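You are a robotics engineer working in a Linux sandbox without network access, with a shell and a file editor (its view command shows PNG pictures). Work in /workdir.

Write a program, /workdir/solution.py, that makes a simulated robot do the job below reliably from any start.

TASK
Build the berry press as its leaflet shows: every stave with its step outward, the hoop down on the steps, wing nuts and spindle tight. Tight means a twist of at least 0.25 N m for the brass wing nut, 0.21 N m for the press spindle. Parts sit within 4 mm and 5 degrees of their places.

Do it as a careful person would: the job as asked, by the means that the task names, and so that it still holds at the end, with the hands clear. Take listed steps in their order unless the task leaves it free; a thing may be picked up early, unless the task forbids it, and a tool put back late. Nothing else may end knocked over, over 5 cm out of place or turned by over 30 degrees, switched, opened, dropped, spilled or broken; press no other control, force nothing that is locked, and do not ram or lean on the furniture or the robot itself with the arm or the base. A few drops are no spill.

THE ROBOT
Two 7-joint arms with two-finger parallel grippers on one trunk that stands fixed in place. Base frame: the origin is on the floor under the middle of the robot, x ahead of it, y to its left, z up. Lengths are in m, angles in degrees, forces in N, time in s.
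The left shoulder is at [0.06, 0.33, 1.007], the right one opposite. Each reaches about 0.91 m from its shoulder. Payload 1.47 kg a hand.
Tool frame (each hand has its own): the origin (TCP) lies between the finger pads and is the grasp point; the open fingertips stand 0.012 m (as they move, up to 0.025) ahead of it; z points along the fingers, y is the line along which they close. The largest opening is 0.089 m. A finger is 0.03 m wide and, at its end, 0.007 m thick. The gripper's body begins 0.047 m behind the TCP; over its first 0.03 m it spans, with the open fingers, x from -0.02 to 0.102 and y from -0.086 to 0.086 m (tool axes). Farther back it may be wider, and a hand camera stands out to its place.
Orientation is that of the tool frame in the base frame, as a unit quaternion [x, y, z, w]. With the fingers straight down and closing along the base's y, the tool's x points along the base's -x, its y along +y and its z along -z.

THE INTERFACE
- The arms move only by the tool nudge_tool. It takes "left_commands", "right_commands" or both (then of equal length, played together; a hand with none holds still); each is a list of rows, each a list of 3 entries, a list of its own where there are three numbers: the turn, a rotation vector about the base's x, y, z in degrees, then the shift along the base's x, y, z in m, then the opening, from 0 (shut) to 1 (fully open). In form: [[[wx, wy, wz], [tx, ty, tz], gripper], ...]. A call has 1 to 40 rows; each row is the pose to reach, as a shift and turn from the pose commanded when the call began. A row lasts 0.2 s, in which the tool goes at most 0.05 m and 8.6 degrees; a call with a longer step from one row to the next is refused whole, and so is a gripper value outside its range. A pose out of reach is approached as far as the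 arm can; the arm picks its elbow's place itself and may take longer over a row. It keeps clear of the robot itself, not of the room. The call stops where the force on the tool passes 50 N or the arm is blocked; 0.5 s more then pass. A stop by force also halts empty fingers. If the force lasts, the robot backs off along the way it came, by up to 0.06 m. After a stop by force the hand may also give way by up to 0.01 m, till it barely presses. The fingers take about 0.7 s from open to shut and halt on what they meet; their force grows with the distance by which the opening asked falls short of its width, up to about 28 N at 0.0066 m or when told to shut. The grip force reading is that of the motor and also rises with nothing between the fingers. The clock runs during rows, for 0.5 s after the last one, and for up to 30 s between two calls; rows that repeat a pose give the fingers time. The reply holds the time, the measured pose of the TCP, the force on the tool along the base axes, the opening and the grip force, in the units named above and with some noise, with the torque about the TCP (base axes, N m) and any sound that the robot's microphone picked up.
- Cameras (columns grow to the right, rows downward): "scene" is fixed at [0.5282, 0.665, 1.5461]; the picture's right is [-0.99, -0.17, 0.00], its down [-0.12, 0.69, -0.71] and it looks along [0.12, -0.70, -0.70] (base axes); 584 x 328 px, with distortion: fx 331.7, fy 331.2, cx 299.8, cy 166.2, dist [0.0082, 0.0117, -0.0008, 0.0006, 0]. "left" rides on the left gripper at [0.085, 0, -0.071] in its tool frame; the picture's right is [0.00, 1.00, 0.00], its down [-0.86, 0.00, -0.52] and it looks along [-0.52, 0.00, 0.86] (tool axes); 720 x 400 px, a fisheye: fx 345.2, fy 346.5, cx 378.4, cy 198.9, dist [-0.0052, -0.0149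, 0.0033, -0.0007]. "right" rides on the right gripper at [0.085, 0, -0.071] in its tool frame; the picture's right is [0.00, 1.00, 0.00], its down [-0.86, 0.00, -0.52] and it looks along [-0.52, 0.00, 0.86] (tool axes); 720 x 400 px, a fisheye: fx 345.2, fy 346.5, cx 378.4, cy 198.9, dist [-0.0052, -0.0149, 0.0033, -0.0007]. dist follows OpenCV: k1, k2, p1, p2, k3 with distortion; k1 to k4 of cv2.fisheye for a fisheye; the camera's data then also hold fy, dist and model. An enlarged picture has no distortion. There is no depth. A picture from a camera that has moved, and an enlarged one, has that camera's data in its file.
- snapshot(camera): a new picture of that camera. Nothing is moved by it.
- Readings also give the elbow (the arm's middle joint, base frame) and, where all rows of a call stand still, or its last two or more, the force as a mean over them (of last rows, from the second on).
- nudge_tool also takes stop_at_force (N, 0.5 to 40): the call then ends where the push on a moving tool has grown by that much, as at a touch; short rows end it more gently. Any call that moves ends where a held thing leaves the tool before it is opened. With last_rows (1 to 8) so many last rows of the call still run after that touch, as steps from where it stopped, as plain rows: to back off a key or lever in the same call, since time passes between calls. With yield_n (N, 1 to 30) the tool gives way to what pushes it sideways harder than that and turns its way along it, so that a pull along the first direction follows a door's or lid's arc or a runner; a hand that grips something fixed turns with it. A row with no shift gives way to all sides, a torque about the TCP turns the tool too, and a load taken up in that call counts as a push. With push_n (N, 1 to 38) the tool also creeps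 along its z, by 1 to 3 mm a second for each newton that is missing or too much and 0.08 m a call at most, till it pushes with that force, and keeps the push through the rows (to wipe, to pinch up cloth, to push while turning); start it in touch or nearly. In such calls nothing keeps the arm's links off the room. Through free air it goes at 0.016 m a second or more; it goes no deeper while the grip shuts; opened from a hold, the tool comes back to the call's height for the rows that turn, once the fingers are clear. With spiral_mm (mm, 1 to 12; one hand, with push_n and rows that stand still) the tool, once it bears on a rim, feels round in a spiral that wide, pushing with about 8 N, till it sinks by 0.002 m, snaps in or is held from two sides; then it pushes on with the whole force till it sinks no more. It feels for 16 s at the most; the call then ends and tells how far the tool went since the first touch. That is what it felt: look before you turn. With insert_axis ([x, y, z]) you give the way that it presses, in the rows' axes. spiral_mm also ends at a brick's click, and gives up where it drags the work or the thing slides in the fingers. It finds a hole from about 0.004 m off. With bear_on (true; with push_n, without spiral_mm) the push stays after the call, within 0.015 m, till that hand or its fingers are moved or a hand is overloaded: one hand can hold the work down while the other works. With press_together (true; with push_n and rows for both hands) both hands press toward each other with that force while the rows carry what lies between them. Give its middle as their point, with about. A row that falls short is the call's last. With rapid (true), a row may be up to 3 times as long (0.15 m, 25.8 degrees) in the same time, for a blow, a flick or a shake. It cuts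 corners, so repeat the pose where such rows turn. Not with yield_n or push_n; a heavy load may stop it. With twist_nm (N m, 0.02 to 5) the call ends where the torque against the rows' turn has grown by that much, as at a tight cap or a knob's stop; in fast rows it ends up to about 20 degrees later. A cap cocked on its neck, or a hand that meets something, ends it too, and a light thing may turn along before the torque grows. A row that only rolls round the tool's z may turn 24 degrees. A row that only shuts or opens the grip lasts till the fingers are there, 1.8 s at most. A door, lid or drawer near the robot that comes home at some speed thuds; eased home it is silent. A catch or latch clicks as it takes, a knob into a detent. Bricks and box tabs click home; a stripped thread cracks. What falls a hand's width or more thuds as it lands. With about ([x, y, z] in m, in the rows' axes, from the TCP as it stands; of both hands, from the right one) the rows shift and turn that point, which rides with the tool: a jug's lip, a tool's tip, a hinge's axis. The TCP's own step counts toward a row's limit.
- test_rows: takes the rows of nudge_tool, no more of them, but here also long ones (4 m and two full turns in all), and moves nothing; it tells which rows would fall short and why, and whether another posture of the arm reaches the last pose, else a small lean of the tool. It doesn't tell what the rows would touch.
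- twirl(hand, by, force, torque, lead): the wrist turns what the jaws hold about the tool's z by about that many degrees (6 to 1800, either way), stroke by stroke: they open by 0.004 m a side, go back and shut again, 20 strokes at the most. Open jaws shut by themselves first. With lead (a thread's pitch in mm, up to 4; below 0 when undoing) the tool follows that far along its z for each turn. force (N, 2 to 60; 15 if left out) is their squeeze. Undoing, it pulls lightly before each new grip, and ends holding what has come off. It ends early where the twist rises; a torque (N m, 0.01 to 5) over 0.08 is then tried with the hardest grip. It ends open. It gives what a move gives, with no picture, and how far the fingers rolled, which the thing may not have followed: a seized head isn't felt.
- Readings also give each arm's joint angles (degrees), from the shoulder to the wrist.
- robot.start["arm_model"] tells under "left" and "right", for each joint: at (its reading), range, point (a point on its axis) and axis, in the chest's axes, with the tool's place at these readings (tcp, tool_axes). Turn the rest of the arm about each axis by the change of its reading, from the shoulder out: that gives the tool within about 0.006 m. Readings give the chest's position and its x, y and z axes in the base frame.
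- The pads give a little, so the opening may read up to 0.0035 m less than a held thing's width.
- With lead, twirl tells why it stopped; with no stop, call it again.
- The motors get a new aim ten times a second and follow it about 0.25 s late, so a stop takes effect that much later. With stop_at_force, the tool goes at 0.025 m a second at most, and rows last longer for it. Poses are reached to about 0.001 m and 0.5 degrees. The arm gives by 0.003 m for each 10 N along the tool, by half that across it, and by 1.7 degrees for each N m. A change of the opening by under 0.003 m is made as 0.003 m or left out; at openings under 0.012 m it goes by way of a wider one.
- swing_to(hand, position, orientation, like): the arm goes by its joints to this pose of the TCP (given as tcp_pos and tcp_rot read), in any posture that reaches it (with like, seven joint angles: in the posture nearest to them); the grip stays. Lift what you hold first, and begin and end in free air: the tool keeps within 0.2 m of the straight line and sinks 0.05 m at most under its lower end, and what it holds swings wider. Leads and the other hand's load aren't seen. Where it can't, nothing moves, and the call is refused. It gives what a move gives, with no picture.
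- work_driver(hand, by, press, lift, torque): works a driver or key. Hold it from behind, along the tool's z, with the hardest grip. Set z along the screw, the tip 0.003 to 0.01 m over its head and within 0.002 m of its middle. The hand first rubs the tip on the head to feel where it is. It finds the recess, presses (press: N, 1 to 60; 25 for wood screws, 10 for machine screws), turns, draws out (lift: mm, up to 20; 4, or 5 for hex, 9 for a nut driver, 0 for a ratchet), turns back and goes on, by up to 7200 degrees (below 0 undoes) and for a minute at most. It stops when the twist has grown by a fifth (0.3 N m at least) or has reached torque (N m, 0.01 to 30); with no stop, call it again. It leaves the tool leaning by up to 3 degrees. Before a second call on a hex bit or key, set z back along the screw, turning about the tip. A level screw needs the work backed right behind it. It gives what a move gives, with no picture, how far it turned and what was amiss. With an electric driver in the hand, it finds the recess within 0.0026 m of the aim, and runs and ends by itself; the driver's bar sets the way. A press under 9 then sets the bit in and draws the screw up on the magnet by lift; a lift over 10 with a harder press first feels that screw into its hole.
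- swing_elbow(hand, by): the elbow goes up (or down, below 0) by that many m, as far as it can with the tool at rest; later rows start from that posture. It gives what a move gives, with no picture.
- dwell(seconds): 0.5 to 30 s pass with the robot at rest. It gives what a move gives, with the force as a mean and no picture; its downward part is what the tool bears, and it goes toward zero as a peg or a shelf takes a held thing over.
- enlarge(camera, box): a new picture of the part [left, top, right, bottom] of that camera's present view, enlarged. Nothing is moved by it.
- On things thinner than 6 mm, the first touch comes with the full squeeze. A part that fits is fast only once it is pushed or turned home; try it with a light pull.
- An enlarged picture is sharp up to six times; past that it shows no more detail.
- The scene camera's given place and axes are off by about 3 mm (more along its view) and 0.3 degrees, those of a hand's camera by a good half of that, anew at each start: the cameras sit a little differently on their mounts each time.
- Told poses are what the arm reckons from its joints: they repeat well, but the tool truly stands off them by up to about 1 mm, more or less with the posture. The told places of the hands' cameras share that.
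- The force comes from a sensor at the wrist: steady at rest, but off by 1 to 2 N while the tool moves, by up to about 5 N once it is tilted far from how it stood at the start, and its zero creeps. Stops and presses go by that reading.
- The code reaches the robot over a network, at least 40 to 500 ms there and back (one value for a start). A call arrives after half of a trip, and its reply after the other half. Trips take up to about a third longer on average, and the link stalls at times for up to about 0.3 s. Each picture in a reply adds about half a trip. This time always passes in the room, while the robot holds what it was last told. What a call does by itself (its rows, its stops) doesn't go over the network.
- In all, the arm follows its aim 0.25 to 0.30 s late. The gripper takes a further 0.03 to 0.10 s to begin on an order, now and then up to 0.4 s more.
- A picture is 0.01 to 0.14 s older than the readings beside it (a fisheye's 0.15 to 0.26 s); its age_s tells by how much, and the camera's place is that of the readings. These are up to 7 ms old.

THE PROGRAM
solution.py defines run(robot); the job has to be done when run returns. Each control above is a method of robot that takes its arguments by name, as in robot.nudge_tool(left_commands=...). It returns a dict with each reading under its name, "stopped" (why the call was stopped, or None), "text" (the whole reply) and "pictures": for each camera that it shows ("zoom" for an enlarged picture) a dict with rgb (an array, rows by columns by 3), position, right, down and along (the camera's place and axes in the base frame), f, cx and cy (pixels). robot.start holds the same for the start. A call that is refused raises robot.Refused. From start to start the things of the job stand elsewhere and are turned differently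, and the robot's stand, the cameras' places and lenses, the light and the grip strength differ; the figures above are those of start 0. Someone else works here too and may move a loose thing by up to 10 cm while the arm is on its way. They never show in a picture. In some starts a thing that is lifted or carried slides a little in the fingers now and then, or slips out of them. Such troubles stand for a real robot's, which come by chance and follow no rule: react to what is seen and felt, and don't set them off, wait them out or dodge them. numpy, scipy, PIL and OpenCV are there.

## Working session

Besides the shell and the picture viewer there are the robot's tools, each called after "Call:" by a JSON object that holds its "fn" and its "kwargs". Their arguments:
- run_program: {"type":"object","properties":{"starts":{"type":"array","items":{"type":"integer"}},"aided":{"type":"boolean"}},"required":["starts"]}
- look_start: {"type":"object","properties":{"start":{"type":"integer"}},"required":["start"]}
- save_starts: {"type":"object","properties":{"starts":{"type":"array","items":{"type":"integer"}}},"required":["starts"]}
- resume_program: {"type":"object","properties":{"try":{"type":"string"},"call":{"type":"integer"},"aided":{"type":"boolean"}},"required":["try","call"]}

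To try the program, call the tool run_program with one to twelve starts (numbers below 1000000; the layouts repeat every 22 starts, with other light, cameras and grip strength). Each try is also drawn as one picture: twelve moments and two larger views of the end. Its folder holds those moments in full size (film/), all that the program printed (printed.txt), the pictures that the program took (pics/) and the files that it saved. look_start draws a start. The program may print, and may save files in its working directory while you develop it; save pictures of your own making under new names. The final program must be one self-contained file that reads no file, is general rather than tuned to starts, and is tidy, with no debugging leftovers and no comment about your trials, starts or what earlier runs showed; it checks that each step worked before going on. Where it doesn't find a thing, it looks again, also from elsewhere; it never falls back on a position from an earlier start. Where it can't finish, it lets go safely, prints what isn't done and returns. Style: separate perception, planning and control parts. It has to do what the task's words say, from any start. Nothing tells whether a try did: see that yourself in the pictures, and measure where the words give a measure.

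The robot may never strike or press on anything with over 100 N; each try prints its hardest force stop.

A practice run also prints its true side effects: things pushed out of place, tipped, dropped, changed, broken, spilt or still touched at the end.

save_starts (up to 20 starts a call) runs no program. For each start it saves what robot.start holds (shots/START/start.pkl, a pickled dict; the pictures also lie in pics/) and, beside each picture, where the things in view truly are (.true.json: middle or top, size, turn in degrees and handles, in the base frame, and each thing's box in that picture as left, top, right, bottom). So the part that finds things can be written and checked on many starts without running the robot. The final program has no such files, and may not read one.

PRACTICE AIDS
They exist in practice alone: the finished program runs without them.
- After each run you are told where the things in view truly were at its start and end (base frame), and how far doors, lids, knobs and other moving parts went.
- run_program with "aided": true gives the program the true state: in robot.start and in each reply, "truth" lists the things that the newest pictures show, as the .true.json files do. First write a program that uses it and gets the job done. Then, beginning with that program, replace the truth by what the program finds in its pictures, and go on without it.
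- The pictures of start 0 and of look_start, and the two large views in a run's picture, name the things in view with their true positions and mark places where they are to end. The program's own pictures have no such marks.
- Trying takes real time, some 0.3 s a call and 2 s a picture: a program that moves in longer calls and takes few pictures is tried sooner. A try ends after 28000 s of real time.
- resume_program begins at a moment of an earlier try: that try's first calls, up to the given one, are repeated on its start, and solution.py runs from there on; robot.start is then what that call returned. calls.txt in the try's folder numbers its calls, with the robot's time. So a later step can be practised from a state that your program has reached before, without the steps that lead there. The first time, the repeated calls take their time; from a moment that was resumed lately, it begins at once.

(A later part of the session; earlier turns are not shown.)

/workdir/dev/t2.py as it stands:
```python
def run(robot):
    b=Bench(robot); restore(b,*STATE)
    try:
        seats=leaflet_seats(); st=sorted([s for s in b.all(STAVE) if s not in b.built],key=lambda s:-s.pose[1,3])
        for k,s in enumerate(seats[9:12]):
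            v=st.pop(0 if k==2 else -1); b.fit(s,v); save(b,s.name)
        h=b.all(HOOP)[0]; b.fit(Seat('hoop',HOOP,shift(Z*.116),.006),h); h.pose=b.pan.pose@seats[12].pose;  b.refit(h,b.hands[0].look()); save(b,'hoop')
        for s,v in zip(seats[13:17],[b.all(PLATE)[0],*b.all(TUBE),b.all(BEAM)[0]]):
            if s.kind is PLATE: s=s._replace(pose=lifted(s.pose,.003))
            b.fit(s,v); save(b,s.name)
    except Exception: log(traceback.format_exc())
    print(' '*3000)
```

```bash
cd /workdir && cat src/50_control.py src/40_arm.py; sed -n 250,280p src/30_perception.py; sed -n 1,50p src/32_search.py
```

```text
# ======================================================================================================================
# Control
# ======================================================================================================================

FULL_OPENING = 88.8 * MM
CAMERA = frame([0.085, 0, -0.071], [-0.856, 0, -0.517], [-0.517, 0, 0.856])


class Setback(Exception):
    """A step did not work out."""


class Hand:
    """One arm with its gripper and camera. `load` is the thing it holds, `hold` that thing's pose in the tool frame."""

    WIND_LIMIT = 175

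    def __init__(self, robot, side, readings):
        self.robot, self.side, self.readings = robot, side, readings
        self.arm = Arm(side, readings["chest position"])
        self.lens = robot.start["pictures"].get(side) or dict(rgb=np.zeros((400, 720)), f=345.2, cx=378.4, cy=198.9)  # RESUME
        self.mount = np.eye(4)
        self.width = FULL_OPENING
        self.load = self.hold = self.grasp = None
        self.aim = self.pose

    def reading(self, name):
        return np.array(self.readings[f"{self.side}_{name}"])

    @property
    def pose(self):
        return shift(self.reading("tcp_pos")) @ turn(Rotation.from_quat(self.reading("tcp_rot")).as_rotvec(degrees=True))

    @property
    def opening(self):
        return float(self.reading("opening"))

    @property
    def wind(self):
        """How far the last joint stands turned in the sense of tightening."""
        return -self.arm.sign * self.reading("joint angles")[6]

    @property
    def tangled(self):
        """Whether the shoulder, the elbow or the wrist has flipped over."""
        first, _, third, elbow, twist, _, _ = self.reading("joint angles")
        return max(abs(first), abs(third), abs(twist)) > 130 or elbow < Arm.STRAIGHT + 3

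    @property
    def gripper(self):
        return Thing(None, self.pose, gripper_shape(int(np.clip(round(self.opening / MM), 1, 89))))

    @property
    def points(self):
        """Points on the gripper and its load, in the tool frame."""
        own = hand_points(round(self.opening, 3), round(max(self.width, self.opening), 3))
        return np.vstack([own, load_points(self.load.shape, self.hold)]) if self.load else own

    def call(self, control, **arguments):
        try:
            reply = getattr(self.robot, control)(**arguments)
        except self.robot.Refused as refusal:
            raise Setback(f"the robot refused a move: {refusal}") from refusal
        self.readings.update(reply)
        if self.load:
            self.load.pose = self.pose @ self.hold
        return reply

    def play(self, poses, **options):
        """Goes through the poses, a row for each; returns why the call was stopped, if it was."""
        grip = float(np.clip(self.width / FULL_OPENING, 0, 1))
        rows = [[rotation_between(self.aim, pose).tolist(), (pose - self.aim)[:3, 3].tolist(), grip] for pose in poses]
        stopped = self.call("nudge_tool", **{f"{self.side}_commands": rows}, **options)["stopped"]
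        miss = (self.pose - poses[-1])[:3, 3]
        if stopped or options.keys() & {"yield_n", "push_n"} or norm(miss) > 2 * MM or norm(rotation_between(self.pose, poses[-1])) > 1.5:
            self.aim = self.pose
        else:
            self.aim = shift(miss * 0.4 * (not options and apart(self.aim, poses[-1]) > 0.02)) @ poses[-1]
        if self.load and (self.opening < 1.5 * MM or "left the tool" in (stopped or "")):
            name, self.load = self.load.kind.name, None
            raise Setback(f"the {name} slipped out of the fingers")
        return stopped

    def move(self, *targets, step=0.045, **options):
        """Goes straight from target to target and comes to rest; returns why it stopped short, if it did."""
        if not self.arm.reaches(targets[-1]):
            raise Setback("the arm does not reach that far")
        poses = [pose for pair in zip([self.aim, *targets], targets) for pose in interpolate(*pair, step)]
        count = next((k for k, pose in enumerate(poses[:38]) if norm(rotation_between(self.aim, pose)) > 170), 38)
        if count >= len(poses):
            return self.play(poses + poses[-1:], **options)
        stopped = self.play(poses[:count] + poses[count - 1:count], **options)
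        if stopped or apart(self.pose, poses[count - 1]) > 0.02:
            return stopped or "it fell short"
        return self.move(*poses[count:], step=step, **options)

    def move_over(self, target):
        """Goes straight over a pose at its present height; where it does not reach that high, it feels its way lower."""
        level = lifted(target, max(0, (self.aim - target)[2, 3]))
        if self.arm.reaches(level):
            self.move(level)
        else:
            self.move(next(filter(self.arm.reaches, interpolate(level, target, 0.01)), target), step=0.004, stop_at_force=5)

    def feel(self, target, force, beyond=0.0):
        """Comes slowly down on a pose, and `beyond` it, till it touches; returns how high above the pose the tool stands."""
        self.move_over(target)
        self.move(lifted(target, -beyond), step=0.004, stop_at_force=force)
        return (self.pose - target)[2, 3]

    def grip(self, width):
        """Sets the opening; returns what it then reads."""
        self.width = width
        self.play([self.aim] * 2)
        return self.opening

    def release(self, opening, retreat):
        """Lets go and backs off; where a finger catches, it goes back and tries with less of an opening."""
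        start, held, self.load = self.aim, min(opening, self.opening), None
        for width in (opening, (opening + held) / 2):
            self.grip(width)
            if not self.move(start @ retreat, step=0.005, stop_at_force=10):
                return
            self.move(start, step=0.005)
        raise Setback("the fingers did not come clear")

    def wiggle_in(self):
        """Feels round for the hole under the load; returns whether it sank."""
        return self.play([self.aim] * 3, push_n=8, spiral_mm=4, insert_axis=[0, 0, -1]) is not None

    def drag(self, poses):
        """Takes a heavy load along the table in stages, after each of which the hand stops lifting or pressing it."""
        borne, sag = self.reading("ft_force")[2], 0.0
        for stage in filter(len, np.split(np.array(poses), [1, 2, 3, 5, 9, 15, 23])):
            sag += 0.6 * MM * (self.reading("ft_force")[2] - borne)
            if self.move(*(lifted(pose, sag) for pose in stage), step=0.005):
                break
            sag = 0.0
        self.play([self.aim] * 6, yield_n=2)

    def roll(self, angle, step=23, rise=0.0, **options):
        parts = np.linspace(0, angle, int(abs(angle) / step) + 2)[0 if rise else 1:]
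        return self.play([lifted(self.aim, rise) @ turn(Z * part) for part in parts], **options)

    def screw(self, thread, lowest):
        """Runs down the screw that stands between the open fingers, a turn at a time; returns whether it came tight.

        The fingers follow it down to the height `lowest`, and end open.
        """
        opening, place = self.width, self.aim[:3, 3].copy()
        for _ in range(round((place[2] - lowest) / thread.pitch) + 6):
            self.roll(-180 * max(0, (self.wind + self.WIND_LIMIT + 22) // 180), rise=4 * MM)
            self.aim = self.pose
            self.move(frame(place, self.pose[:3, 1], -Z))
            if self.grip(0) < 15 * MM:
                self.grip(opening)
                break
            start = self.wind
            stopped = self.roll(1.03 * (self.WIND_LIMIT - start), 23 if place[2] - lowest > 2 * thread.pitch else 12, push_n=4, twist_nm=0.15)
            place[2] = max(lowest, place[2] - thread.pitch * (self.wind - start) / 360)
            tight = stopped and self.wrench(1.6 * thread.twist)
            self.grip(opening)
            if tight:
                return True
        return False

    def wrench(self, twist):
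        """Turns on by small steps; returns whether the twist was reached."""
        for _ in range(20):
            if self.wind >= self.WIND_LIMIT:
                break
            self.roll(3)
            if self.reading("moment")[2] >= twist:
                return True
        return False

    def swing(self, joints):
        pose = self.arm.pose(joints)
        self.call("swing_to", hand=self.side, position=pose[:3, 3].tolist(), like=[float(angle) for angle in joints],
                  orientation=Rotation.from_matrix(pose[:3, :3]).as_quat().tolist())
        self.aim = self.pose

    def untangle(self):
        """Takes the arm by its joints, with the fingers swung up and ahead on the way, to its usual posture."""
        for joints in np.linspace(self.reading("joint angles"), [0, 0, 0, 100, 0, 10, 0], 6)[1:]:
            self.swing(joints)
        self.swing([0, 5, 0, 85, 0, 75, 0])

    def look(self, points=None):
        """An enlarged picture of the given points, or of as much as the camera shows."""
        height, width = self.lens["rgb"].shape[:2]
        middle, half = np.array([self.lens["cx"], self.lens["cy"]]), height // 2
        if points is not None:
            local = apply(inverse(self.pose @ CAMERA), points)
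            pixels = middle + unit(local[:, :2]) * self.lens["f"] * np.arccos(unit(local)[:, 2:])
            middle, half = (pixels.min(0) + pixels.max(0)) / 2, int(np.clip(np.ptp(pixels, axis=0).max() / 2 + 30, 100, half))
        column, row = np.clip(middle, half, [width - half, height - half]).astype(int).tolist()
        reply = self.call("enlarge", camera=self.side, box=[column - half, row - half, column + half, row + half])
        return View(reply["pictures"]["zoom"], self.mount, [self.gripper])


# ======================================================================================================================
# Planning
# ======================================================================================================================

def turns(axis, angles):
    """Rotation matrices about one axis."""
    return Rotation.from_rotvec(np.outer(angles, axis), degrees=True).as_matrix()


def tool_pose(position, yaw=0.0, tilt=0.0):
    """Fingers down and the camera toward the given bearing; a tilt swings the fingers that way, too."""
    return shift(position) @ turn(Z * yaw) @ turn(-Y * tilt) @ turn(X * 180)


class Posture:
    def __init__(self, joints, strain, elbow, wrist):
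        self.joints, self.strain, self.elbow, self.wrist = joints, strain, elbow, wrist


class Arm:
    """The kinematics of one arm."""

    UPPER = np.array([0.0525, 0, 0.293])
    FORE = np.array([-0.0775, 0, 0.3425])
    HAND = np.array([-0.076, 0, 0.2468])
    ROLLS = np.arange(-168.0, 169, 4)
    UNROLL = turns(Z, -ROLLS - 180)
    STRAIGHT = 22.9
    LEAST_BEND = 17

    def __init__(self, side, chest):
        self.sign = 1 if side == "left" else -1
        self.shoulder = np.asarray(chest) + [0.06, 0.33 * self.sign, 0]

    def pose(self, joints):
        """The tool pose at the given joint angles."""
        first, second, third, elbow, twist, nod, roll = (turn(Y * angle if k % 2 else -Z * self.sign * angle) for k, angle in enumerate(joints))
        wrist = shift(self.shoulder) @ first @ second @ third @ shift(self.UPPER) @ elbow @ shift(self.FORE)
        return wrist @ twist @ nod @ shift(self.HAND) @ roll @ turn(Z * 180)

    def posture(self, pose, roll=None):
        """The easiest elbow-up posture for a tool pose, if need be with the last joint near `roll`; None if out of reach."""
        hands = pose[:3, :3] @ self.UNROLL
        reach = pose[:3, 3] - hands @ self.HAND - self.shoulder
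        length, toward = norm(reach, axis=1), unit(reach)
        upper, fore = norm(self.UPPER), norm(self.FORE)
        bend = np.degrees(np.arccos(np.clip((length ** 2 - upper ** 2 - fore ** 2) / (2 * upper * fore), -1, 1)))
        if bend.max() < self.LEAST_BEND:
            return None
        unbend = turns(Y, -bend - self.STRAIGHT)
        sine, _, cosine = unit(unbend @ self.UPPER + self.FORE).T
        hinge = hands[:, :, 1]
        along = (hinge * toward).sum(1)
        across = unit(hinge - along[:, None] * toward)
        share = -cosine * along / (np.abs(sine) * np.sqrt(1 - along ** 2) + 1e-9)
        possible = (np.abs(share) < 1) & (bend > self.LEAST_BEND) & (bend < 145)
        if roll is not None:
            possible &= np.abs(-self.sign * self.ROLLS - roll) < 70
        best = None
        for branch in (-1, 1):
            swivel = share[:, None] * across + branch * np.sqrt(np.abs(1 - share ** 2))[:, None] * np.cross(toward, across)
            forearm = cosine[:, None] * toward + np.abs(sine)[:, None] * swivel
            under = (toward - cosine[:, None] * forearm) / sine[:, None]
            elbow_axis = np.cross(forearm, under)
            twist = np.degrees(np.arctan2(-(hinge * under).sum(1), (hinge * elbow_axis).sum(1)))
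            nod = np.degrees(np.arctan2(-(hands[:, :, 0] * forearm).sum(1), (hands[:, :, 2] * forearm).sum(1)))
            lean = np.degrees(np.arccos(np.clip((elbow_axis * unit(np.cross(Z, toward))).sum(1), -1, 1)))
            strain = ((lean / 50) ** 2 + (twist / 90) ** 2 + (self.ROLLS / 150) ** 4 + (20 / (bend + 1e-6)) ** 3
                      + (twist / 45) ** 2 * np.exp(-(nod / 20) ** 2) + 3 * ramp(nod, 25, 0))
            strain[~possible | (lean > 75) | (np.abs(twist) > 140) | (nod < -85) | (nod > 160)] = np.inf
            k = strain.argmin()
            if strain[k] < (best.strain if best else np.inf):
                upper_arm = np.column_stack([under[k], elbow_axis[k], forearm[k]]) @ unbend[k]
                joints = np.array([*self._shoulder_angles(upper_arm), bend[k] + self.STRAIGHT, twist[k], nod[k], self.ROLLS[k]])
                joints[::2] *= -self.sign
                best = Posture(joints, strain[k], self.shoulder + upper_arm @ self.UPPER, self.shoulder + reach[k])
        return best

    def inward(self, pose):
        return unit((self.shoulder + 0.4 * X - pose[:3, 3]) * [1, 1, 0])

    def reaches(self, pose):
        return bool(self.posture(pose) or self.posture(shift(self.inward(pose) * 4 * MM) @ pose))

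    def within_reach(self, pose):
        """The pose, drawn in toward the shoulder as far as it takes to reach it."""
        return next(filter(self.posture, (shift(self.inward(pose) * pull) @ pose for pull in np.arange(0, 0.3, 0.004))), pose)

    def leaned_into_reach(self, pose, depth, most=20):
        """The pose, leaned toward the shoulder about a point `depth` under it as far as it takes to reach it."""
        pivot, axis = shift(pose[:3, 3] - Z * depth), np.cross(Z, unit((self.shoulder - pose[:3, 3]) * [1, 1, 0]))
        return next(filter(self.posture, (pivot @ turn(axis * lean) @ inverse(pivot) @ pose for lean in np.arange(0, most, 0.7))), pose)

    @staticmethod
    def _shoulder_angles(upper_arm):
        first, third = heading(upper_arm[:, 2]), heading(upper_arm[2] * [-1, 1, 0])
        second = angle_between(upper_arm[:, 2], Z)
        if abs(first) + abs(third) > 180:
            return wrapped(first + 180), -second, wrapped(third + 180)
        return first, second, third


def easiest(arms, poses):
    """The arm, and the one of the tool poses, at which there is the least strain."""
    def strain(choice):
        postures = [choice[0].posture(lifted(choice[1], height)) for height in (0, 0.05)]
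        return sum(posture.strain if posture else 100 for posture in postures)

    return min(itertools.product(arms, poses), key=strain)


    base = frame(place[:3, 3], thing.pose[:3, 1], Z)
    yaws = range(0, 180, 12) if thing.kind in THREADS else [0]
    poses = [lifted(base, height) @ turn(Z * yaw) for height in np.arange(0, leeway, 4 * MM) for yaw in yaws]
    if thing.kind is HOOP:
        poses += [lifted(base, 1.3 * MM * lean) @ turn(bearing(angle) * lean) for lean in (4, 8) for angle in range(0, 360, 45)]
    lean = 0.4 if thing.kind in THREADS else 1
    return best_fit(thing, poses, views, others, (0.6, 0.6, 2, lean, lean, 6), place)


def align(view, landmark, others):
    """Corrects the pose of a view so that it shows a landmark where that is known to be; returns their agreement."""
    seen = landmark.at(landmark.pose)
    poses = [shift(view.pose[:3, :3] @ offset) @ landmark.pose for offset in box((-3, 0, 3), (-3, 0, 3), [0]) * MM]
    score = best_fit(seen, poses, [view], [other for other in others if other is not landmark], (3, 3, 0.5, 0.1, 0.1, 0.2),
                     frame(landmark.middle, view.pose[:3, 1], view.pose[:3, 2]))
    view.pose = landmark.pose @ inverse(seen.pose) @ view.pose
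    return score


def camera_mount(views):
    """The correction to the told pose of a hand's camera, from where the open fingers show in its views."""
    told = inverse(views[0].fingers[0].pose) @ views[0].told
    views = [copy.copy(view) for view in views]
    for view in views:
        view.pose, view.fingers = told, []
    tips, slack = Thing(None, np.eye(4), fingertips_shape()), (5, 5, 5, 0.05, 0.05, 0.05)
    trials = [tips.at(shift(told[:3, :3] @ offset)) for offset in box((-3, 0, 3), (-3, 0, 3), (-7, -3.5, 0, 3.5, 7)) * MM]
    tips = max(trials, key=lambda trial: fit_pose(trial, views, slack=slack, finest=0.15 * MM))
    return inverse(tips.pose @ told) @ told


class Patch:
    """A rectangle of the table, divided into square cells."""

    def __init__(self, low, high, cell):
        self.low, self.cell = np.array(low[:2], float), cell
        self.size = tuple(2 * np.ceil((np.array(high[:2]) - self.low) / cell / 2).astype(int))

    def points(self, z):
        cells = np.moveaxis(np.indices(self.size), 0, -1)
        return np.dstack([self.low + cells * self.cell, np.full(self.size, z)])

    def cells(self, points):
        cells = np.clip(np.rint((points[..., :2] - self.low) / self.cell), 0, np.array(self.size) - 1).astype(int)
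        return cells[..., 0], cells[..., 1]

    def flattened(self, view, image, z):
        """An image of the view as it would lie on the level z."""
        back = inverse(view.pose)
        plane = np.column_stack([back[:3, 1] * self.cell, back[:3, 0] * self.cell, apply(back, [*self.low, z])])
        lens = np.array([[view.focal, 0, view.centre[0]], [0, view.focal, view.centre[1]], [0, 0, 1]])
        return cv2.warpPerspective(image, lens @ plane, self.size[::-1], flags=cv2.INTER_LINEAR | cv2.WARP_INVERSE_MAP)


class Search:
    """Finds parts in a patch by sliding their level edges and their colours over the views, each at its own height."""

    DIRECTIONS = 8
    LAYER = 3 * MM
    BORDER = 76

    def __init__(self, views, low, high, ground=None):
        self.views, self.patch = views, Patch(np.maximum(low[:2], WORK_AREA[0]), high, MM)
        self.on_table = ground.inland[ground.PATCH.cells(self.patch.points(0)[::2, ::2])] > 0 if ground else True
        self.layers = {}

    def _mean(self, measure, level):
        """A measure of the views, averaged over those that show each spot of a level, in cells of 2 mm."""
        total, count = 0, 0.3
        for view in self.views:
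            flatten = functools.partial(self.patch.flattened, view, z=TABLE + level * self.LAYER)
            seen = cv2.erode(flatten(view.clear), None, iterations=2)[::2, ::2]
            total += np.array([cv2.dilate(image, None)[::2, ::2] * seen for image in measure(view, flatten)])
            count += seen.astype(np.float32)
        return np.pad(total / count, ((0, 0), (self.BORDER,) * 2, (self.BORDER,) * 2))

    def _edges(self, level):
        def directed(view, flatten):
            tone = flatten(view.tone)
            dx, dy = (cv2.Sobel(tone, cv2.CV_32F, *order, scale=1 / 8) for order in ((0, 1), (1, 0)))
            doubled = [cv2.transform(product, np.ones((1, 3))) for product in (dx * dx - dy * dy, 2 * dx * dy)]
```

```bash
cd /workdir && cat dev/cases.py tmp/t4.py tmp/t5.py tmp/t2.py; cat dev/ed.py; cat dev/keep.sh; cat dev/trace.py
```

```text
exec(open('/workdir/dev/dv.py').read())
import re,pickle
JOINED=PAN.shape.joined(BEAM.shape,Z*.129)
def cases(what,kindname,prefixes=('027','028'),limit=9):
    """yields (label, thing, views, things) for traced fits"""
    for d in sorted(sum((glob.glob('/workdir/runs/%s*'%p) for p in prefixes),[])):
        run=d.split('/')[-1]; n=0; last=None; fresh=False; c=0; ss=sorted(int(f[-7:-4]) for f in glob.glob(d+'/s*.pkl')); prev=''; used=set()
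        for l in open(d+'/log.txt'):
            m=re.match(r'#(\d+)',l)
            if m: n=int(m[1])
            m=re.match(r'    %s %s \((\S+) (\S+) (\S+) y(\S+) t(\S+)\) moved (\S+) (\S+) (\S+) rot (\S+) (\S+) (\S+) score (\S+)'%(what,kindname),l)
            if m and c<limit:
                a=np.array(m.groups(),float); s=max(x for x in ss if x<n); th,g,hs=state(run,s)
                if not any(t.kind is BEAM for t in th): th[0].shape=JOINED
                raw=pickle.load(open(f'{d}/s{s:03d}.pkl','rb'))[0]
                same=[t for t,x in zip(th,raw) if t.kind.name==kindname and not x[2]]
                if what=='refit' and s not in used:
                    used.add(s); t=min(same,key=lambda t:norm(t.pose[:3,3]-a[:3]*MM)); c+=1
                    yield f'{run[:3]}/{run[9:]}#{n}',t,runviews(run,n,n),th,a[-1]
                if what=='held' and 'align' in prev:
                    t=same[0]; t.pose=shift(a[:3]*MM)@turn(Z*a[3]); w=runviews(run,n-1,n); w[1].fingers.append(w[0].fingers[0]); align(w[1],th[0],th); c+=1
                    yield f'{run[:3]}/{run[9:]}#{n}',t,w,th,a[-1]
            prev=l
def label(im,s): cv2.putText(im,s,(3,14),0,.45,(255,255,0),1,cv2.LINE_AA); return im
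exec(open('dev/cases.py').read())
ims=[];rng=np.random.default_rng(0); best={}
for name,t,vs,th,s0 in cases('refit','spindle',limit=3):
    o=[x for x in th if x is not t]; p0=t.pose; T=time.time(); s1=refit(t,vs,th); T=time.time()-T; p1=t.pose; s=agreement(t,vs,o)
    for r in range(8):
        u=t.at(t.pose); k=(1,.5)[r%2]
        r_=best_fit(u,[displaced(t.pose,rng.normal(0,8*k,3),rng.normal(0,4*k*MM,3)) for _ in range(60)],vs,o,(5,5,5,8,8,8))
        if r_>s: s,t.pose=r_,u.pose
    best[name]=t.pose
    print(name,'log %.2f now %.2f best %.2f'%(s0,s1,s),'err %.1f'%(norm(apply(t.pose-p1,t.shape.corners),axis=1).max()*1000),'prior err %.1f'%(norm(apply(t.pose-p0,t.shape.corners),axis=1).max()*1000),show(t.pose)[0],'%.1fs'%T,flush=True)
    ims.append(label(crop(vs[0],t,200,th),name+' %.2f'%s))
sheet(ims,7); pickle.dump(best,open('tmp/best_refit.pkl','wb'))
exec(open('dev/cases.py').read())
ims=[];rng=np.random.default_rng(0); out=[]
for kind,lim in (('spindle',1),('wing nut',1),('stave',1)):
  for name,t,vs,th,s0 in cases('held',kind,limit=lim):
    o=[x for x in th if x is not t]; s=fit_pose(t,vs,o,slack=(2,2,2,3,3,3))
    for r in range(5):
        u=t.at(t.pose); k=(1,.5)[r%2]
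        r_=best_fit(u,[displaced(t.pose,rng.normal(0,5*k,3),rng.normal(0,2*k*MM,3)) for _ in range(60)] if r!=2 else [t.pose@turn(Z*a) for a in range(0,180,10)],vs,o,(3,3,3,5,5,5))
        if r_>s: s,t.pose=r_,u.pose
    print(kind,name,'log %.2f best %.2f'%(s0,s),'tilt %.1f'%angle_between(t.pose[:3,2],Z),flush=True)
    out.append((kind,name,t.pose,s))
    if kind=='spindle': ims.append(label(crop(vs[1],t,240,th),name+' %.2f'%s))
sheet(ims,6); pickle.dump(out,open('tmp/best_held.pkl','wb'))
exec(open('dev/dv.py').read())
run='028_start118'
th,g,hs=state(run,460)
th[0].shape=PAN.shape.joined(BEAM.shape,Z*.129)
sp=[t for t in th if t.kind is SPINDLE][0]; p0=sp.pose
th0,_,_=state(run,458); print('survey',show([t for t in th0 if t.kind is SPINDLE][0].pose))
v=runviews(run,460,462)
for vs in (v[:1],v[1:],v):
    t=sp.at([t for t in th0 if t.kind is SPINDLE][0].pose); o=[x for x in th if x is not sp]
    pose=t.pose; pitched=[displaced(pose, pitch * np.cross(Z, pose[:3, 2]), 0) for pitch in (0, -4, 4)]
    s=best_fit(t,[pose @ turn(2 * Z * roll) for pose in pitched for roll in np.arange(-12,13,4)],vs,o,(4,4,1.5,5,5,5)); print(s,show(t.pose),t.pose[2,0])
true=t.pose
tool=v[1].fingers[0].pose; tool=lifted(tool,-.0601)
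hold=inverse(tool)@true; bad=inverse(tool)@p0
print('hold err',rotation_between(bad,hold),(hold-bad)[:3,3]*1000)
w=runviews(run,468,469); w[1].fingers.append(w[0].fingers[0]); T=w[0].fingers[0].pose
sp.pose=T@bad; print(align(w[1],th[0],th))
for h in (bad,hold):
    sp.pose=T@h; s=fit_held(sp,T,.0133,w,th); print(s,[agreement(sp,[x],th) for x in w],show(sp.pose))
    ims=[crop(x,sp,others=th) for x in w]+globals().get('ims',[])
sheet(ims,4)
import glob
def sub(old,new,count=1):
    hits=[f for f in sorted(glob.glob('/workdir/src/*.py')) if old in open(f).read()]
    assert len(hits)==1 and (count!=1 or open(hits[0]).read().count(old)==1),(hits,old)
    s=open(hits[0]).read(); open(hits[0],'w').write(s.replace(old,new))
def between(a,b,new):
    hits=[f for f in sorted(glob.glob('/workdir/src/*.py')) if a in open(f).read()]
    assert len(hits)==1,(hits,a)
    s=open(hits[0]).read(); assert s.count(a)==1,a; i=s.index(a); j=s.index(b,i+1) if b else len(s); open(hits[0],'w').write(s[:i]+new+s[j:])
#!/bin/bash
# keep.sh RUNPREFIX: moves the pictures out of pics/, which a restart wipes
for d in /workdir/runs/$1*; do [ -d $d/pics ] && mkdir -p $d/kept && cp $d/pics/*zoom.* $d/kept/; done
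for d in /workdir/runs/$1*; do echo "== ${d##*/}"; grep -h "^!!" $d/log.txt | cut -c10-130; done
import pickle,time,traceback,os,builtins
def _f(a,n=1): return ' '.join('%.*f'%(n,x) for x in np.ravel(a))
def _p(p): return '(%s y%.1f t%.1f)'%(_f(p[:3,3]*1000),heading(p[:3,0]),min(angle_between(p[:3,2],Z),angle_between(p[:3,2],-Z)))
_N=[0,0,0]; _T0=time.time(); _LOG=open('log.txt','w'); A=[None]
def log(*a): builtins.print(*a,file=_LOG,flush=True)
def print(*a):
    log('!! PRINT',_N[0],*a)
    if A[0].bench.ground: save('print')
_call=Hand.call
def call(self,control,**a):
    old=self.readings.get('truth'); r=_call(self,control,**a); _N[0]+=1
    if control=='enlarge' and _N[2]: self.readings['truth']=(old or [])+(r.get('truth') or [])
    _N[2]=control=='enlarge'
    o={k:v for k,v in a.items() if 'commands' not in k and k not in('hand','camera','position','orientation','like','insert_axis')}
    n=len(a.get(self.side+'_commands',[])); E=''
    if n and not r['stopped'] and set(o)<={'stop_at_force'}:
        w,t,_=a[self.side+'_commands'][-1]; e=(self.pose-displaced(self.aim,w,t))[:3,3]*1000
        if norm(e)>2: E='e '+_f(e)
        if norm(e)>3.5 and norm(self.reading('ft_force'))<6: E+=' SHORT J '+_f(self.reading('joint angles'),0)
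    if control=='enlarge': log('#%d look'%_N[0],self.side[0],a['box'])
    else: log('#%d t%.0f'%(_N[0],r['t']),control[:5],self.side[0],n,o or '',_p(self.pose),'F',_f(self.reading('ft_force')),'M',_f(self.reading('moment'),2),'w%.1f'%(self.reading('opening')*1000),'j7 %.0f'%self.reading('joint angles')[6],E+(' TANGLED '+_f(self.reading('joint angles'),0))*bool(self.tangled),(r['stopped'] or '').split('): ')[-1][:45])
    txt=' | '.join(l for l in r['text'].split('\n') if l.strip() and not l.startswith(('left_','right_','chest','t:','stopped in','truth')) and 'joints allow' not in l and 'mean' not in l)
    if txt and control!='enlarge': log('   TEXT',txt[:400])
    return r
Hand.call=call
def overlay(view,things,others):
    im=view.rgb[:,:,::-1].copy()
    for t in things:
        for u in view.project(apply(t.pose,t.shape.points[view.edges_of(t,others)])): cv2.circle(im,tuple(np.round(u*16).astype(int)),14,(0,255,0),-1,cv2.LINE_AA,4)
    return im
def truth_of(t):
    tr=[x for x in A[0].bench.hands[0].readings.get('truth') or [] if t.kind.name in x['name']]
    if not tr: return ''
    x=min(tr,key=lambda x:norm(t.middle-x['centre']))
    return 'TRUTH d '+_f((t.middle-x['centre'])*1000)+' dyaw %.1f tilt %s'%(wrapped(heading(t.pose[:3,0])-x.get('yaw',0),t.kind.period or 1e-3),x.get('tilt'))
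def traced(f,name,which,view):
    def g(*a,**k):
        t=which(a); before=t.pose; r=f(*a,**k); v=view(a)
        if _N[1]: return r
        log('   ',name,t.kind.name,_p(t.pose),'moved',_f((t.middle-apply(before,t.shape.middle))*1000),'rot',_f(rotation_between(before,t.pose)),'score %.2f'%r,_f([agreement(t,[w],A[0].bench.things) for w in v],2)*(len(v)>1),truth_of(t))
        cv2.imwrite('o%03d_%s.jpg'%(_N[0],name),np.hstack([overlay(w,[t]+[A[0].bench.pan]*(k>0),A[0].bench.things) for k,w in enumerate(v)]),[1,80]); return r
    return g
refit=traced(refit,'refit',lambda a:a[0],lambda a:a[1]); fit_held=traced(fit_held,'held',lambda a:a[0],lambda a:a[3]); fit_seated=traced(fit_seated,'seated',lambda a:a[0],lambda a:a[3])
Bench.register=traced(Bench.register,'register',lambda a:a[0].pan,lambda a:[a[1]])
_align=align
def align(v,t,o):
    b=v.pose; r=_align(v,t,o); log('    align pan moved',_f((apply(b@inverse(v.pose),t.middle)-t.middle)*1000),'rot',_f(rotation_between(v.pose,b),2),'score %.2f'%r); return r
_track=track
def track(search,movable,things,wanted):
    old={t:t.middle for t in movable}; _N[1]=1; r=_track(search,movable,things,wanted); _N[1]=0
    for t in movable:
        if t is wanted or norm(t.middle-old[t])>.004: log('    TRACK',t.kind.name,'*'*(t is wanted),_p(t.pose),'moved',_f((t.middle-old[t])*1000),'like %.2f'%t.likeness,truth_of(t))
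    cv2.imwrite('o%03d_track.jpg'%_N[0],np.hstack([overlay(v,movable,things) for v in search.views[:2]]),[1,80]); return r
KINDS={k.name:k for k in (PAN,STAVE,RACK,HOOP,PLATE,TUBE,BOARD,BEAM,NUT,SPINDLE)}
def save(tag=''):
    b=A[0].bench
    pickle.dump(([(t.kind.name,t.pose,t in b.built) for t in b.things],b.ground.inland.astype(np.float16),b.ground.heights.astype(np.float32),[(h.mount,h.width,b.things.index(h.load) if h.load else None,h.hold) for h in b.hands]),open('s%03d.pkl'%_N[0],'wb'))
    if tag!='print': log('== SAVE',_N[0],tag,'real %.0f cpu %.0f'%(time.time()-_T0,time.process_time()))
def restore(b,blob,n):
    import base64,zlib
    th,inl,h,hs=pickle.loads(zlib.decompress(base64.b85decode(blob))); b.ground=Ground.__new__(Ground); b.ground.inland,b.ground.heights=inl.astype(float),h
    b.things=[Thing(KINDS[k],p) for k,p,_ in th]; b.built={t:inverse(th[0][1])@t.pose for t,x in zip(b.things,th) if x[2]}
    for hand,(m,w,l,ho) in zip(b.hands,hs): hand.mount,hand.width,hand.load,hand.hold=m,w,None if l is None else b.things[l],ho
    _N[0]=n
    if not b.loose(BEAM): b.pan.shape=PAN.shape.joined(BEAM.shape,Z*.129)
_persist=Handler.persist
def persist(self,step,*a):
    if step.__name__=='lift_beam':
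        save('survey'); log('FOUND',[(t.kind.name,_p(t.pose),round(t.likeness,2)) for t in self.bench.things if t.kind is not STAVE],'staves',_f([t.likeness for t in self.bench.loose(STAVE)],2))
    if 'STATE' in globals() and self.bench.built and not a: return
    _persist(self,step,*a); save(step.__name__+' '+(a[0].name if a else ''))
Handler.persist=persist
_init=Assembly.__init__
def init(self,robot):
    _init(self,robot); A[0]=self
    if 'STATE' in globals(): self.bench.take_stock=lambda:restore(self.bench,*STATE)
    if 'FIRST' in globals(): del self.seats[:FIRST]
Assembly.__init__=init
_run=run
def run(robot):
    try: _run(robot)
    except Exception: log('!! '+traceback.format_exc())
    builtins.print(' '*3000)
```

```bash
cd /workdir && cat src/20_kit.py; sed -n 95,256p src/10_geometry.py
```

```text
# ======================================================================================================================
# The kit and the gripper (the shapes are given in millimetres)
# ======================================================================================================================

Grip = collections.namedtuple("Grip", "point line width cost")


class Kind:
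    """A kind of part.

    `paint` pairs colours with points inside the part that show them. `rests` are the pitch and roll of the other ways
    in which it can lie. It looks the same every `period` degrees about its z axis (0: it is round). Each of its `grips`
    is the point between the pads, the line along which they close, the part's width there, and a cost.
    """

    def __init__(self, name, shape, paint, period=360, rests=(), grips=(), flips=False):
        self.name, self.shape, self.period = name, shape, period
        self.paint = [(colour, np.asarray(points, float) * MM) for colour, points in paint]
        self.rests = [self.resting(turn(X * pitch) @ turn(Z * roll)) for pitch, roll in [(0, 0), *rests]]
        self.twins = [turn(Z * angle) for angle in range(0, 360, period or 30)]
        if flips:
            self.twins += [shift(2 * shape.middle) @ turn(X * 180) @ twin for twin in self.twins]
        self.grips = [Grip(np.asarray(point, float) * MM, line, width * MM, cost) for point, line, width, cost in grips]

    def resting(self, turned):
        """The pose on the table, with the middle over the base's origin, of a part that is turned this way."""
        middle = apply(turned, self.shape.middle)
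        return shift([-middle[0], -middle[1], TABLE - apply(turned, self.shape.corners)[:, 2].min()]) @ turned


def dotted(start, end, count=6):
    return np.linspace(start, end, count)


def pan_kind():
    """Origin on the table under its middle; the rods stand on the x axis, the spout points along -y."""
    corner = 1 / np.cos(np.radians(15))
    dish = [cylinder(99, 0, 12), *wall(58.3 * corner, 80.6 * corner, 12, 37.7, 12), *wall(96, 100, 12, 29.3, 15, 90)]
    lugs = [box((side * 94, side * 125.6), (-13.5, 13.5), (6, 27.9)) for side in (-1, 1)]
    rods = [cylinder(4, 27.9, 147) + X * side * 112 for side in (-1, 1)]
    threads = [lathe((3.7, 147), (3.7, 169.8), (2.8, 171)) + X * side * 112 for side in (-1, 1)]
    spout = np.vstack([box((-21, 21), [-92], (6, 28)), box((-11, 11), [-119], (6, 17))])
    wedge = np.array([[63.3, -2.7, 37.7], [77.7, -6.5, 37.7], [77.7, 6.5, 37.7], [63.3, 2.7, 37.7]])
    marks = [circle(radius * corner, 37.7, 12) for radius in (58.3, 80.6)] + [circle(radius, 29.3, 30, 90) for radius in (94.8, 99.2)]
    marks += [apply(turn(Z * angle), wedge) for angle in range(0, 360, 30)]
    shape = Shape([*lugs, *threads], [(mark, Z) for mark in marks], [*dish, spout, *rods], spacing=4)
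    return Kind("pan", shape, [("red", circle(90, 25, 12)), ("red", box((-5, 0, 5), (-109, -113), [15]))],
                grips=[(bearing(angle) * 69.4 + Z * 34, bearing(angle), 22.5, 0) for angle in range(15, 360, 30)])


def stave_kind():
    """Origin in the middle of its foot; the step faces +y."""
    upper = np.vstack([box((-12.5, 12.5), (-7, 1), (83, 93)), box((-12.5, 12.5), (-7, -3.5), [105])])
    grips = [(Z * height, line, width, cost + extra) for height, cost in ((71, 0), (52, 1), (30, 4), (8, 5)) for line, width, extra in ((Y, 14, 0), (X, 25, 2))]
    return Kind("stave", Shape([box((-12.5, 12.5), (-7, 7), (0, 83)), upper]), [("wood", dotted([0, 0, 35], [0, -4, 98]))],
                rests=[(90, roll) for roll in (0, 180, 90, -90)], grips=[*grips, ([0, -3, 95], X, 25, 7)])


def rack_kind():
    return Kind("rack", Shape([box((-55, 55), (-70, 70), (0, 23.5))], spacing=4), [("wood", box((-48, 0, 48), (-62, 0, 62), [21]))], 180)


def hoop_kind():
    marks = [(circle(radius, z, 96), facing) for radius in (72, 74.5) for z, facing in ((16, Z), (0, -Z))]
    shape = Shape([], marks, wall(72.5, 75, 0.2, 15.8, 24, 7.5), spacing=5)
    return Kind("hoop", shape, [("steel", circle(73.2, 15.5, 24))], 0, grips=[([73.2, 0, 12], X, 4, 0)])


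def plate_kind():
    shape = Shape([cylinder(56.8, 0, 14), cylinder(22, 14, 18), cylinder(12, 18, 51.7)])
    return Kind("plate", shape, [("red", dotted(Z * 18, Z * 50)), ("wood", circle(42, 13, 10))], 0, [(140, 0)],
                [(Z * 34, Y, 24, 0), (Z * 46, Y, 24, 0.8)])


def tube_kind():
    shape = Shape([cylinder(8.85, 0, 101)], [(circle(5.6, 101, 24), Z), (circle(5.6, 0, 24), -Z)])
    grips = [(Z * height, Y, 18, cost) for height, cost in ((72, 0), (88, 0.8), (50, 3))]
    return Kind("tube", shape, [("black", dotted(Z * 18, Z * 88, 8))], 0, [(90, 0)], grips, flips=True)


def board_kind():
    """The board with the pegs on which the tubes stand."""
    bodies = [box((-145, 145), (-28, 28), (0, 10)), cylinder(16, 10, 48) + X * 110.5]
    shape = Shape(bodies, [(circle(7.7, 48, 16) + X * 110.5, Z)], [cylinder(3.5, 10, 34) + X * x for x in (-14.7, 40.2)], spacing=4)
    return Kind("board", shape, [("pale", box((-135, -70, 0, 70, 135), (-19, 19), [9]))])


def beam_kind():
    """Origin in the middle of its underside, its length along x."""
    marks = [(circle(8.7, 28, 24), Z), *((circle(4.65, 22, 16) + X * side * 112, Z) for side in (-1, 1))]
    shape = Shape([box((-127.8, 127.8), (-16, 16), (0, 22)), cylinder(14.8, 22, 28)], marks, spacing=4)
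    paint = [("wood", box((-122, -90, -50, 50, 90, 122), (-7, 7), [18])), ("brass", circle(12, 27, 8))]
    return Kind("beam", shape, paint, 180, [(90, 0), (177, 90)], [(Z * 13, Y, 32, 0), (Z * 14, Z, 28, 2)])


def nut_kind():
    """Origin in the middle of its seat, the wings along x."""
    wing = [(8, 3), (19, 8), (22.7, 16), (21.2, 23), (15.2, 23), (8, 13)]
    wings = [[(side * x, y, z) for x, z in wing for y in (-2, 2)] for side in (-1, 1)]
    shape = Shape([cylinder(9.9, 0, 13), *wings], [(circle(4.15, 13, 16), Z), (circle(4.15, 0, 16), -Z)], spacing=1.5)
    paint = [("brass", [*circle(7, 8, 6), *box((-14, 14), [0], [12]), *box((-18, 18), [0], [18])])]
    grips = [(Z * 8.5, bearing(90 + skew), 20, abs(skew) / 15) for skew in (0, -12, 12, -24, 24)]
    grips += [(Z * 16, X, 45.5, 3), *((Z * 16, bearing(skew), 44, 5) for skew in (-19.5, 19.5))]
    grips += [([16, 0, 19], Y, 4, 6), ([27, 0, 16], Y, 4, 6)]
    return Kind("wing nut", shape, paint, 180, [(90, 19.5), (90, -19.5), (128, 0)], grips)


def spindle_kind():
    """Origin under its head, the shaft down the z axis, the tommy bar along x."""
    tommy = cylinder(5, -29, 29)[:, ::-1] + Z * 18
    pin = lathe((5.8, -30), (5.8, -80), (3.8, -83))
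    shape = Shape([cylinder(11.8, 0, 25.5), tommy, cylinder(6.7, -30, 0), pin], spacing=2)
    paint = [("red", box((-6, 6), [0], (5, 12, 20))), ("steel", [*dotted(Z * -35, Z * -76), *box((-25, -18, 18, 25), [0], [18])])]
    grips = [(Z * 16, Y, 23.6, 0), *((Z * -22, bearing(skew), 13.6, 0) for skew in (0, -12, 12, -24, 24)), (Z * -48, X, 11.6, 3)]
    grips += [(bearing(angle) * 12.5 + Z * 12.7, Z, 25.5, 7) for angle in range(45, 136, 15)]
    return Kind("spindle", shape, paint, 180, [*((85.5, roll) for roll in (0, -8, 8, -16, 16)), (180, 0)], grips)


PAN, STAVE, RACK, HOOP, PLATE = pan_kind(), stave_kind(), rack_kind(), hoop_kind(), plate_kind()
TUBE, BOARD, BEAM, NUT, SPINDLE = tube_kind(), board_kind(), beam_kind(), nut_kind(), spindle_kind()
PARTS_LIST = {PAN: 1, STAVE: 12, HOOP: 1, PLATE: 1, TUBE: 2, BEAM: 1, NUT: 2, SPINDLE: 1}
BOARD_TOP, RACK_TOP, PAN_TOP = 10 * MM, 23.5 * MM, 37.7 * MM
RODS = box((-112, 112), [0], [0]) * MM
POCKET_RADIUS = 69.3 * MM
RACK_SLOTS = box((-28, 28), (-48, 0, 48), [7.7]) * MM

Seat = collections.namedtuple("Seat", "name kind pose entry gap", defaults=[0.0])
Thread = collections.namedtuple("Thread", "pitch twist")
THREADS = {NUT: Thread(1.25 * MM, 0.25), SPINDLE: Thread(2 * MM, 0.21)}


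def leaflet_seats():
    """Where each part goes in the pan's frame, in the leaflet's order.

    A part first meets the press at `entry` above its place, and is let go at `gap` above it.
    """
    pockets = [turn(Z * (15 + 30 * k)) @ shift([0, POCKET_RADIUS, 0.0165]) for k in range(12)]
    return [*(Seat(f"stave {k + 1}", STAVE, pose, 0.0215) for k, pose in enumerate(pockets)),
            Seat("hoop", HOOP, shift(Z * 0.0995), 0.03, 0.022),
            Seat("plate", PLATE, shift(Z * 0.0165), 0.105, 0.012),
            *(Seat(f"tube {k + 1}", TUBE, shift(rod + Z * 0.028), 0.143, 0.02) for k, rod in enumerate(RODS)),
            Seat("beam", BEAM, shift(Z * 0.129), 0.042),
            *(Seat(f"wing nut {k + 1}", NUT, shift(rod + Z * 0.151), 0.02, 0.008) for k, rod in enumerate(RODS)),
            Seat("spindle", SPINDLE, shift(Z * 0.157), 0.083, 0.048)]


def sits(part, place, leeway=0.0):
    """Whether a part is in its place, or no more than `leeway` above it."""
    local = inverse(place) @ part.pose
    offset = apply(local, part.shape.middle) - part.shape.middle
    upright = abs(local[2, 2]) if part.kind is TUBE else local[2, 2]
    facing = part.kind is not STAVE or local[1, 1] > 0.98
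    return norm(offset[:2]) < 4 * MM and -5 * MM < offset[2] < 3.5 * MM + leeway and upright > np.cos(np.radians(5)) and facing


def fingertips_shape():
    """The lines that the open fingers show to their own camera, in the tool frame."""
    lines = [[(16.7, 51.4, 5), (16.7, 51.4, -30)], [(15.2, 46.5, 10.5), (15.2, 50.5, 10.5)],
             [(10, 44.4, 11), (-10, 44.4, 11)], [(-14.3, 44.4, 5), (-14.3, 44.4, -22)]]
    return Shape([], [(np.array(line) * [1, side, 1], -Z) for line in lines for side in (-1, 1)], [cylinder(1, -99, -98)], spacing=2)


def fingertip(width):
    """How far the fingertips stand ahead of the tool's origin at an opening."""
    return np.sqrt(0.0547 ** 2 - (width / 2 - 0.009) ** 2) - 0.0297


@functools.cache
def gripper_shape(opening):
    """The gripper with its camera in the tool frame, at an opening in whole millimetres."""
    half, tip = opening / 2, fingertip(opening * MM) / MM
    knuckle = min(half + 52, 86)
    finger = [np.vstack([box((-16, 16), (half, half + 7), (tip - 46, tip - 2.5)), box((-13.5, 13.5), (half, half + 7), [tip])]),
              box((-10, 10), (half + 6, half + 12.5), (tip - 46, tip - 11)),
              np.vstack([box((-16, 16), (half, half + 16), (tip - 42, tip - 54)), box((-16, 16), (12, 28), [-47])]),
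              np.vstack([box((-10, 10), [half + 16], [tip - 44]), box((-7, 7), [knuckle], (tip - 68, tip - 86)), box((-10, 10), [30], [-75])])]
    sections = [[(-45, 19, 46), (-55, 20.5, 53), (-77, 20.5, 53)], [(-77, 25.5, 53), (-100, 29, 52), (-145, 37, 48)]]
    body = [np.vstack([box((-x * a, x * a), (-y * b, y * b), [z]) for z, x, y in part for a, b in ((1, 0.75), (0.55, 1))]) for part in sections]
    stalk = np.vstack([box((78, 96), (-6, 6), [-92]), box([30], (-6, 6), (-118, -136))])
    fittings = [box((-57, -25), (-22, 22), (-120, -81)), box((76, 106), (-14, 14), (-98, -65)), stalk, cylinder(44, -280, -145)]
    return Shape([part * [1, side, 1] for part in finger for side in (-1, 1)], plain=[*body, *fittings], spacing=4, pores=5)


def heading(vector):
    return np.degrees(np.arctan2(vector[1], vector[0]))


def angle_between(first, second):
    return np.degrees(np.arccos(np.clip(unit(first) @ unit(second), -1, 1)))


def wrapped(angle, period=360):
    return (angle + period / 2) % period - period / 2


def ramp(value, zero, one):
    return np.clip((value - zero) / (one - zero), 0, 1)


def levelled(pose):
    """The pose with its z axis set upright."""
    return frame(pose[:3, 3], pose[:3, 1], Z)


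def circle(radius, z=0.0, sides=32, phase=0.0):
    angles = np.radians(phase + np.arange(sides) * 360 / sides)
    return np.column_stack([radius * np.cos(angles), radius * np.sin(angles), np.full(sides, z)])


def lathe(*profile):
    """Corners of a round body about the z axis, from (radius, z) pairs."""
    return np.vstack([circle(radius, z) for radius, z in profile])


def cylinder(radius, low, high):
    return lathe((radius, low), (radius, high))


def box(xs, ys, zs):
    return np.array(list(itertools.product(xs, ys, zs)), float)


def wall(inner, outer, low, high, sides, phase=0.0):
    """The convex pieces of a ring about the z axis."""
    rings = [circle(radius, z, sides, phase) for radius in (inner, outer) for z in (low, high)]
    return [np.vstack([ring[[k - 1, k]] for ring in rings]) for k in range(sides)]


def disc(radius):
    return cv2.getStructuringElement(cv2.MORPH_ELLIPSE, (2 * radius + 1,) * 2)


def in_line(centres, radii, points, eye):
    """For each of some balls, which of the points lie on a line of sight that goes through it."""
    toward = centres - eye
    return (toward ** 2).sum(1)[:, None] - (toward @ unit(points - eye).T) ** 2 < radii[:, None] ** 2


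class Solid:
    """A convex body: its face planes, its edges with the normals on either side, and its surface triangles."""

    def __init__(self, corners):
        hull = ConvexHull(corners)
        self.corners = corners[hull.vertices]
        self.centre = self.corners.mean(0)
        self.radius = norm(self.corners - self.centre, axis=1).max()
        self.planes = hull.equations[np.unique(hull.equations.round(6), axis=0, return_index=True)[1]]
        self.triangles = corners[hull.simplices]
        self.edges = []
        normals = hull.equations[:, :3]
        for face, neighbours in enumerate(hull.neighbors):
            for corner, other in enumerate(neighbours):
                if face < other and normals[face] @ normals[other] < 0.9999:
                    start, end = corners[np.delete(hull.simplices[face], corner)]
                    self.edges.append((start, end, normals[face], normals[other]))

    def distance(self, points):
        return (points @ self.planes[:, :3].T + self.planes[:, 3]).max(1)

    def hides(self, points, eye, margin):
        """Whether the body, grown by the margin, lies between each point and the eye."""
        at_point = points @ self.planes[:, :3].T + self.planes[:, 3] - margin
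        slope = self.planes[:, :3] @ eye + self.planes[:, 3] - margin - at_point
        crossing = -at_point / np.where(slope == 0, 1e-12, slope)
        enter = np.where(slope < 0, crossing, 0).max(1)
        leave = np.where(slope >= 0, crossing, 1).min(1)
        return np.maximum(enter, 0) < np.minimum(leave, 1)


class Shape:
    """A rigid part: convex bodies plus marks, which are closed outlines on a face. Sizes are given in millimetres.

    `points` are spaced along its edges for matching with pictures, `skin` over its surface for keeping clear of it.
    Bodies listed as `plain` take up room but show no edge worth matching.
    """

    def __init__(self, bodies, marks=(), plain=(), spacing=3.0, pores=2.0):
        self.pieces = bodies, marks, plain
        self.solids = [Solid(np.asarray(corners, float) * MM) for corners in [*bodies, *plain]]
        samples = []
        for solid in self.solids[:len(bodies)]:
            own = np.vstack([self._sample(*edge, spacing * MM) for edge in solid.edges])
            for other in self.solids:
                if other is not solid:
                    own = own[other.distance(own[:, :3]) > 1e-5]
            samples.append(own)
        for outline, facing in marks:
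            samples += [self._sample(start * MM, end * MM, facing, -facing * 0, spacing * MM)
                        for start, end in zip(outline, np.roll(outline, -1, 0))]
        self.points, self.tangents, self.normals, self.other_normals = np.split(np.vstack(samples), 4, axis=1)
        self.sharp = (self.normals * self.other_normals).sum(1) < 0.8
        self.corners = np.vstack([solid.corners for solid in self.solids])
        self.centres = np.array([solid.centre for solid in self.solids])
        self.radii = np.array([solid.radius for solid in self.solids])
        self.middle = (self.corners.min(0) + self.corners.max(0)) / 2
        self.radius = norm(self.corners - self.middle, axis=1).max()
        self.skin = self._cover(pores * MM)

    @staticmethod
    def _sample(start, end, normal, other_normal, spacing):
        count = max(1, int(round(norm(end - start) / spacing)))
        points = start + (np.arange(count)[:, None] + 0.5) / count * (end - start)
        return np.hstack([points, np.tile([*unit(end - start), *normal, *other_normal], (count, 1))])

    def _cover(self, spacing):
        points = [self.corners]
        for a, b, c in np.vstack([solid.triangles for solid in self.solids]):
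            steps = np.linspace(0, 1, int(max(norm(b - a), norm(c - a)) / spacing) + 2)
            u, v = (grid.reshape(-1, 1) for grid in np.meshgrid(steps, steps))
            points.append((a + u * (b - a) + v * (c - a))[(u + v)[:, 0] < 1.001])
        points = np.vstack(points)
        return points[np.unique(np.round(points / spacing) @ [1, 1e3, 1e6], return_index=True)[1]]

    def joined(self, other, offset):
        """This shape with another one fixed to it at an offset."""
        bodies, marks, plain = self.pieces
        more_bodies, more_marks, _ = other.pieces
        return Shape([*bodies, *(body + offset / MM for body in more_bodies)],
                     [*marks, *((outline + offset / MM, facing) for outline, facing in more_marks)], plain)

    def distance(self, points):
        return np.min([solid.distance(points) for solid in self.solids], axis=0)

    def contains(self, points):
        """Whether any of the points lies inside."""
        near = (points ** 2).sum(1) - 2 * self.centres @ points.T < (self.radii ** 2 - (self.centres ** 2).sum(1))[:, None]
        return any((solid.distance(points[within]) < 0).any() for solid, within in zip(self.solids, near))

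    def outline(self, eye):
        """Which edge points make a contour or a crease for an eye in the part's frame."""
        sight = eye - self.points
        first, second = (self.normals * sight).sum(1) > 0, (self.other_normals * sight).sum(1) > 0
        seen = np.flatnonzero((first != second) | (self.sharp & first))
        return seen[~self.hides(self.points[seen], eye, -0.05 * MM)]

    def hides(self, points, eye, margin):
        hidden = np.zeros(len(points), bool)
        behind = in_line(self.centres, self.radii + 2 * abs(margin), points, eye)
        for k in np.flatnonzero(behind.any(1)):
            near = behind[k] & ~hidden
            if near.any() and self.solids[k].distance(eye[None])[0] > margin:
                hidden[near] = self.solids[k].hides(points[near], eye, margin)
        return hidden
```

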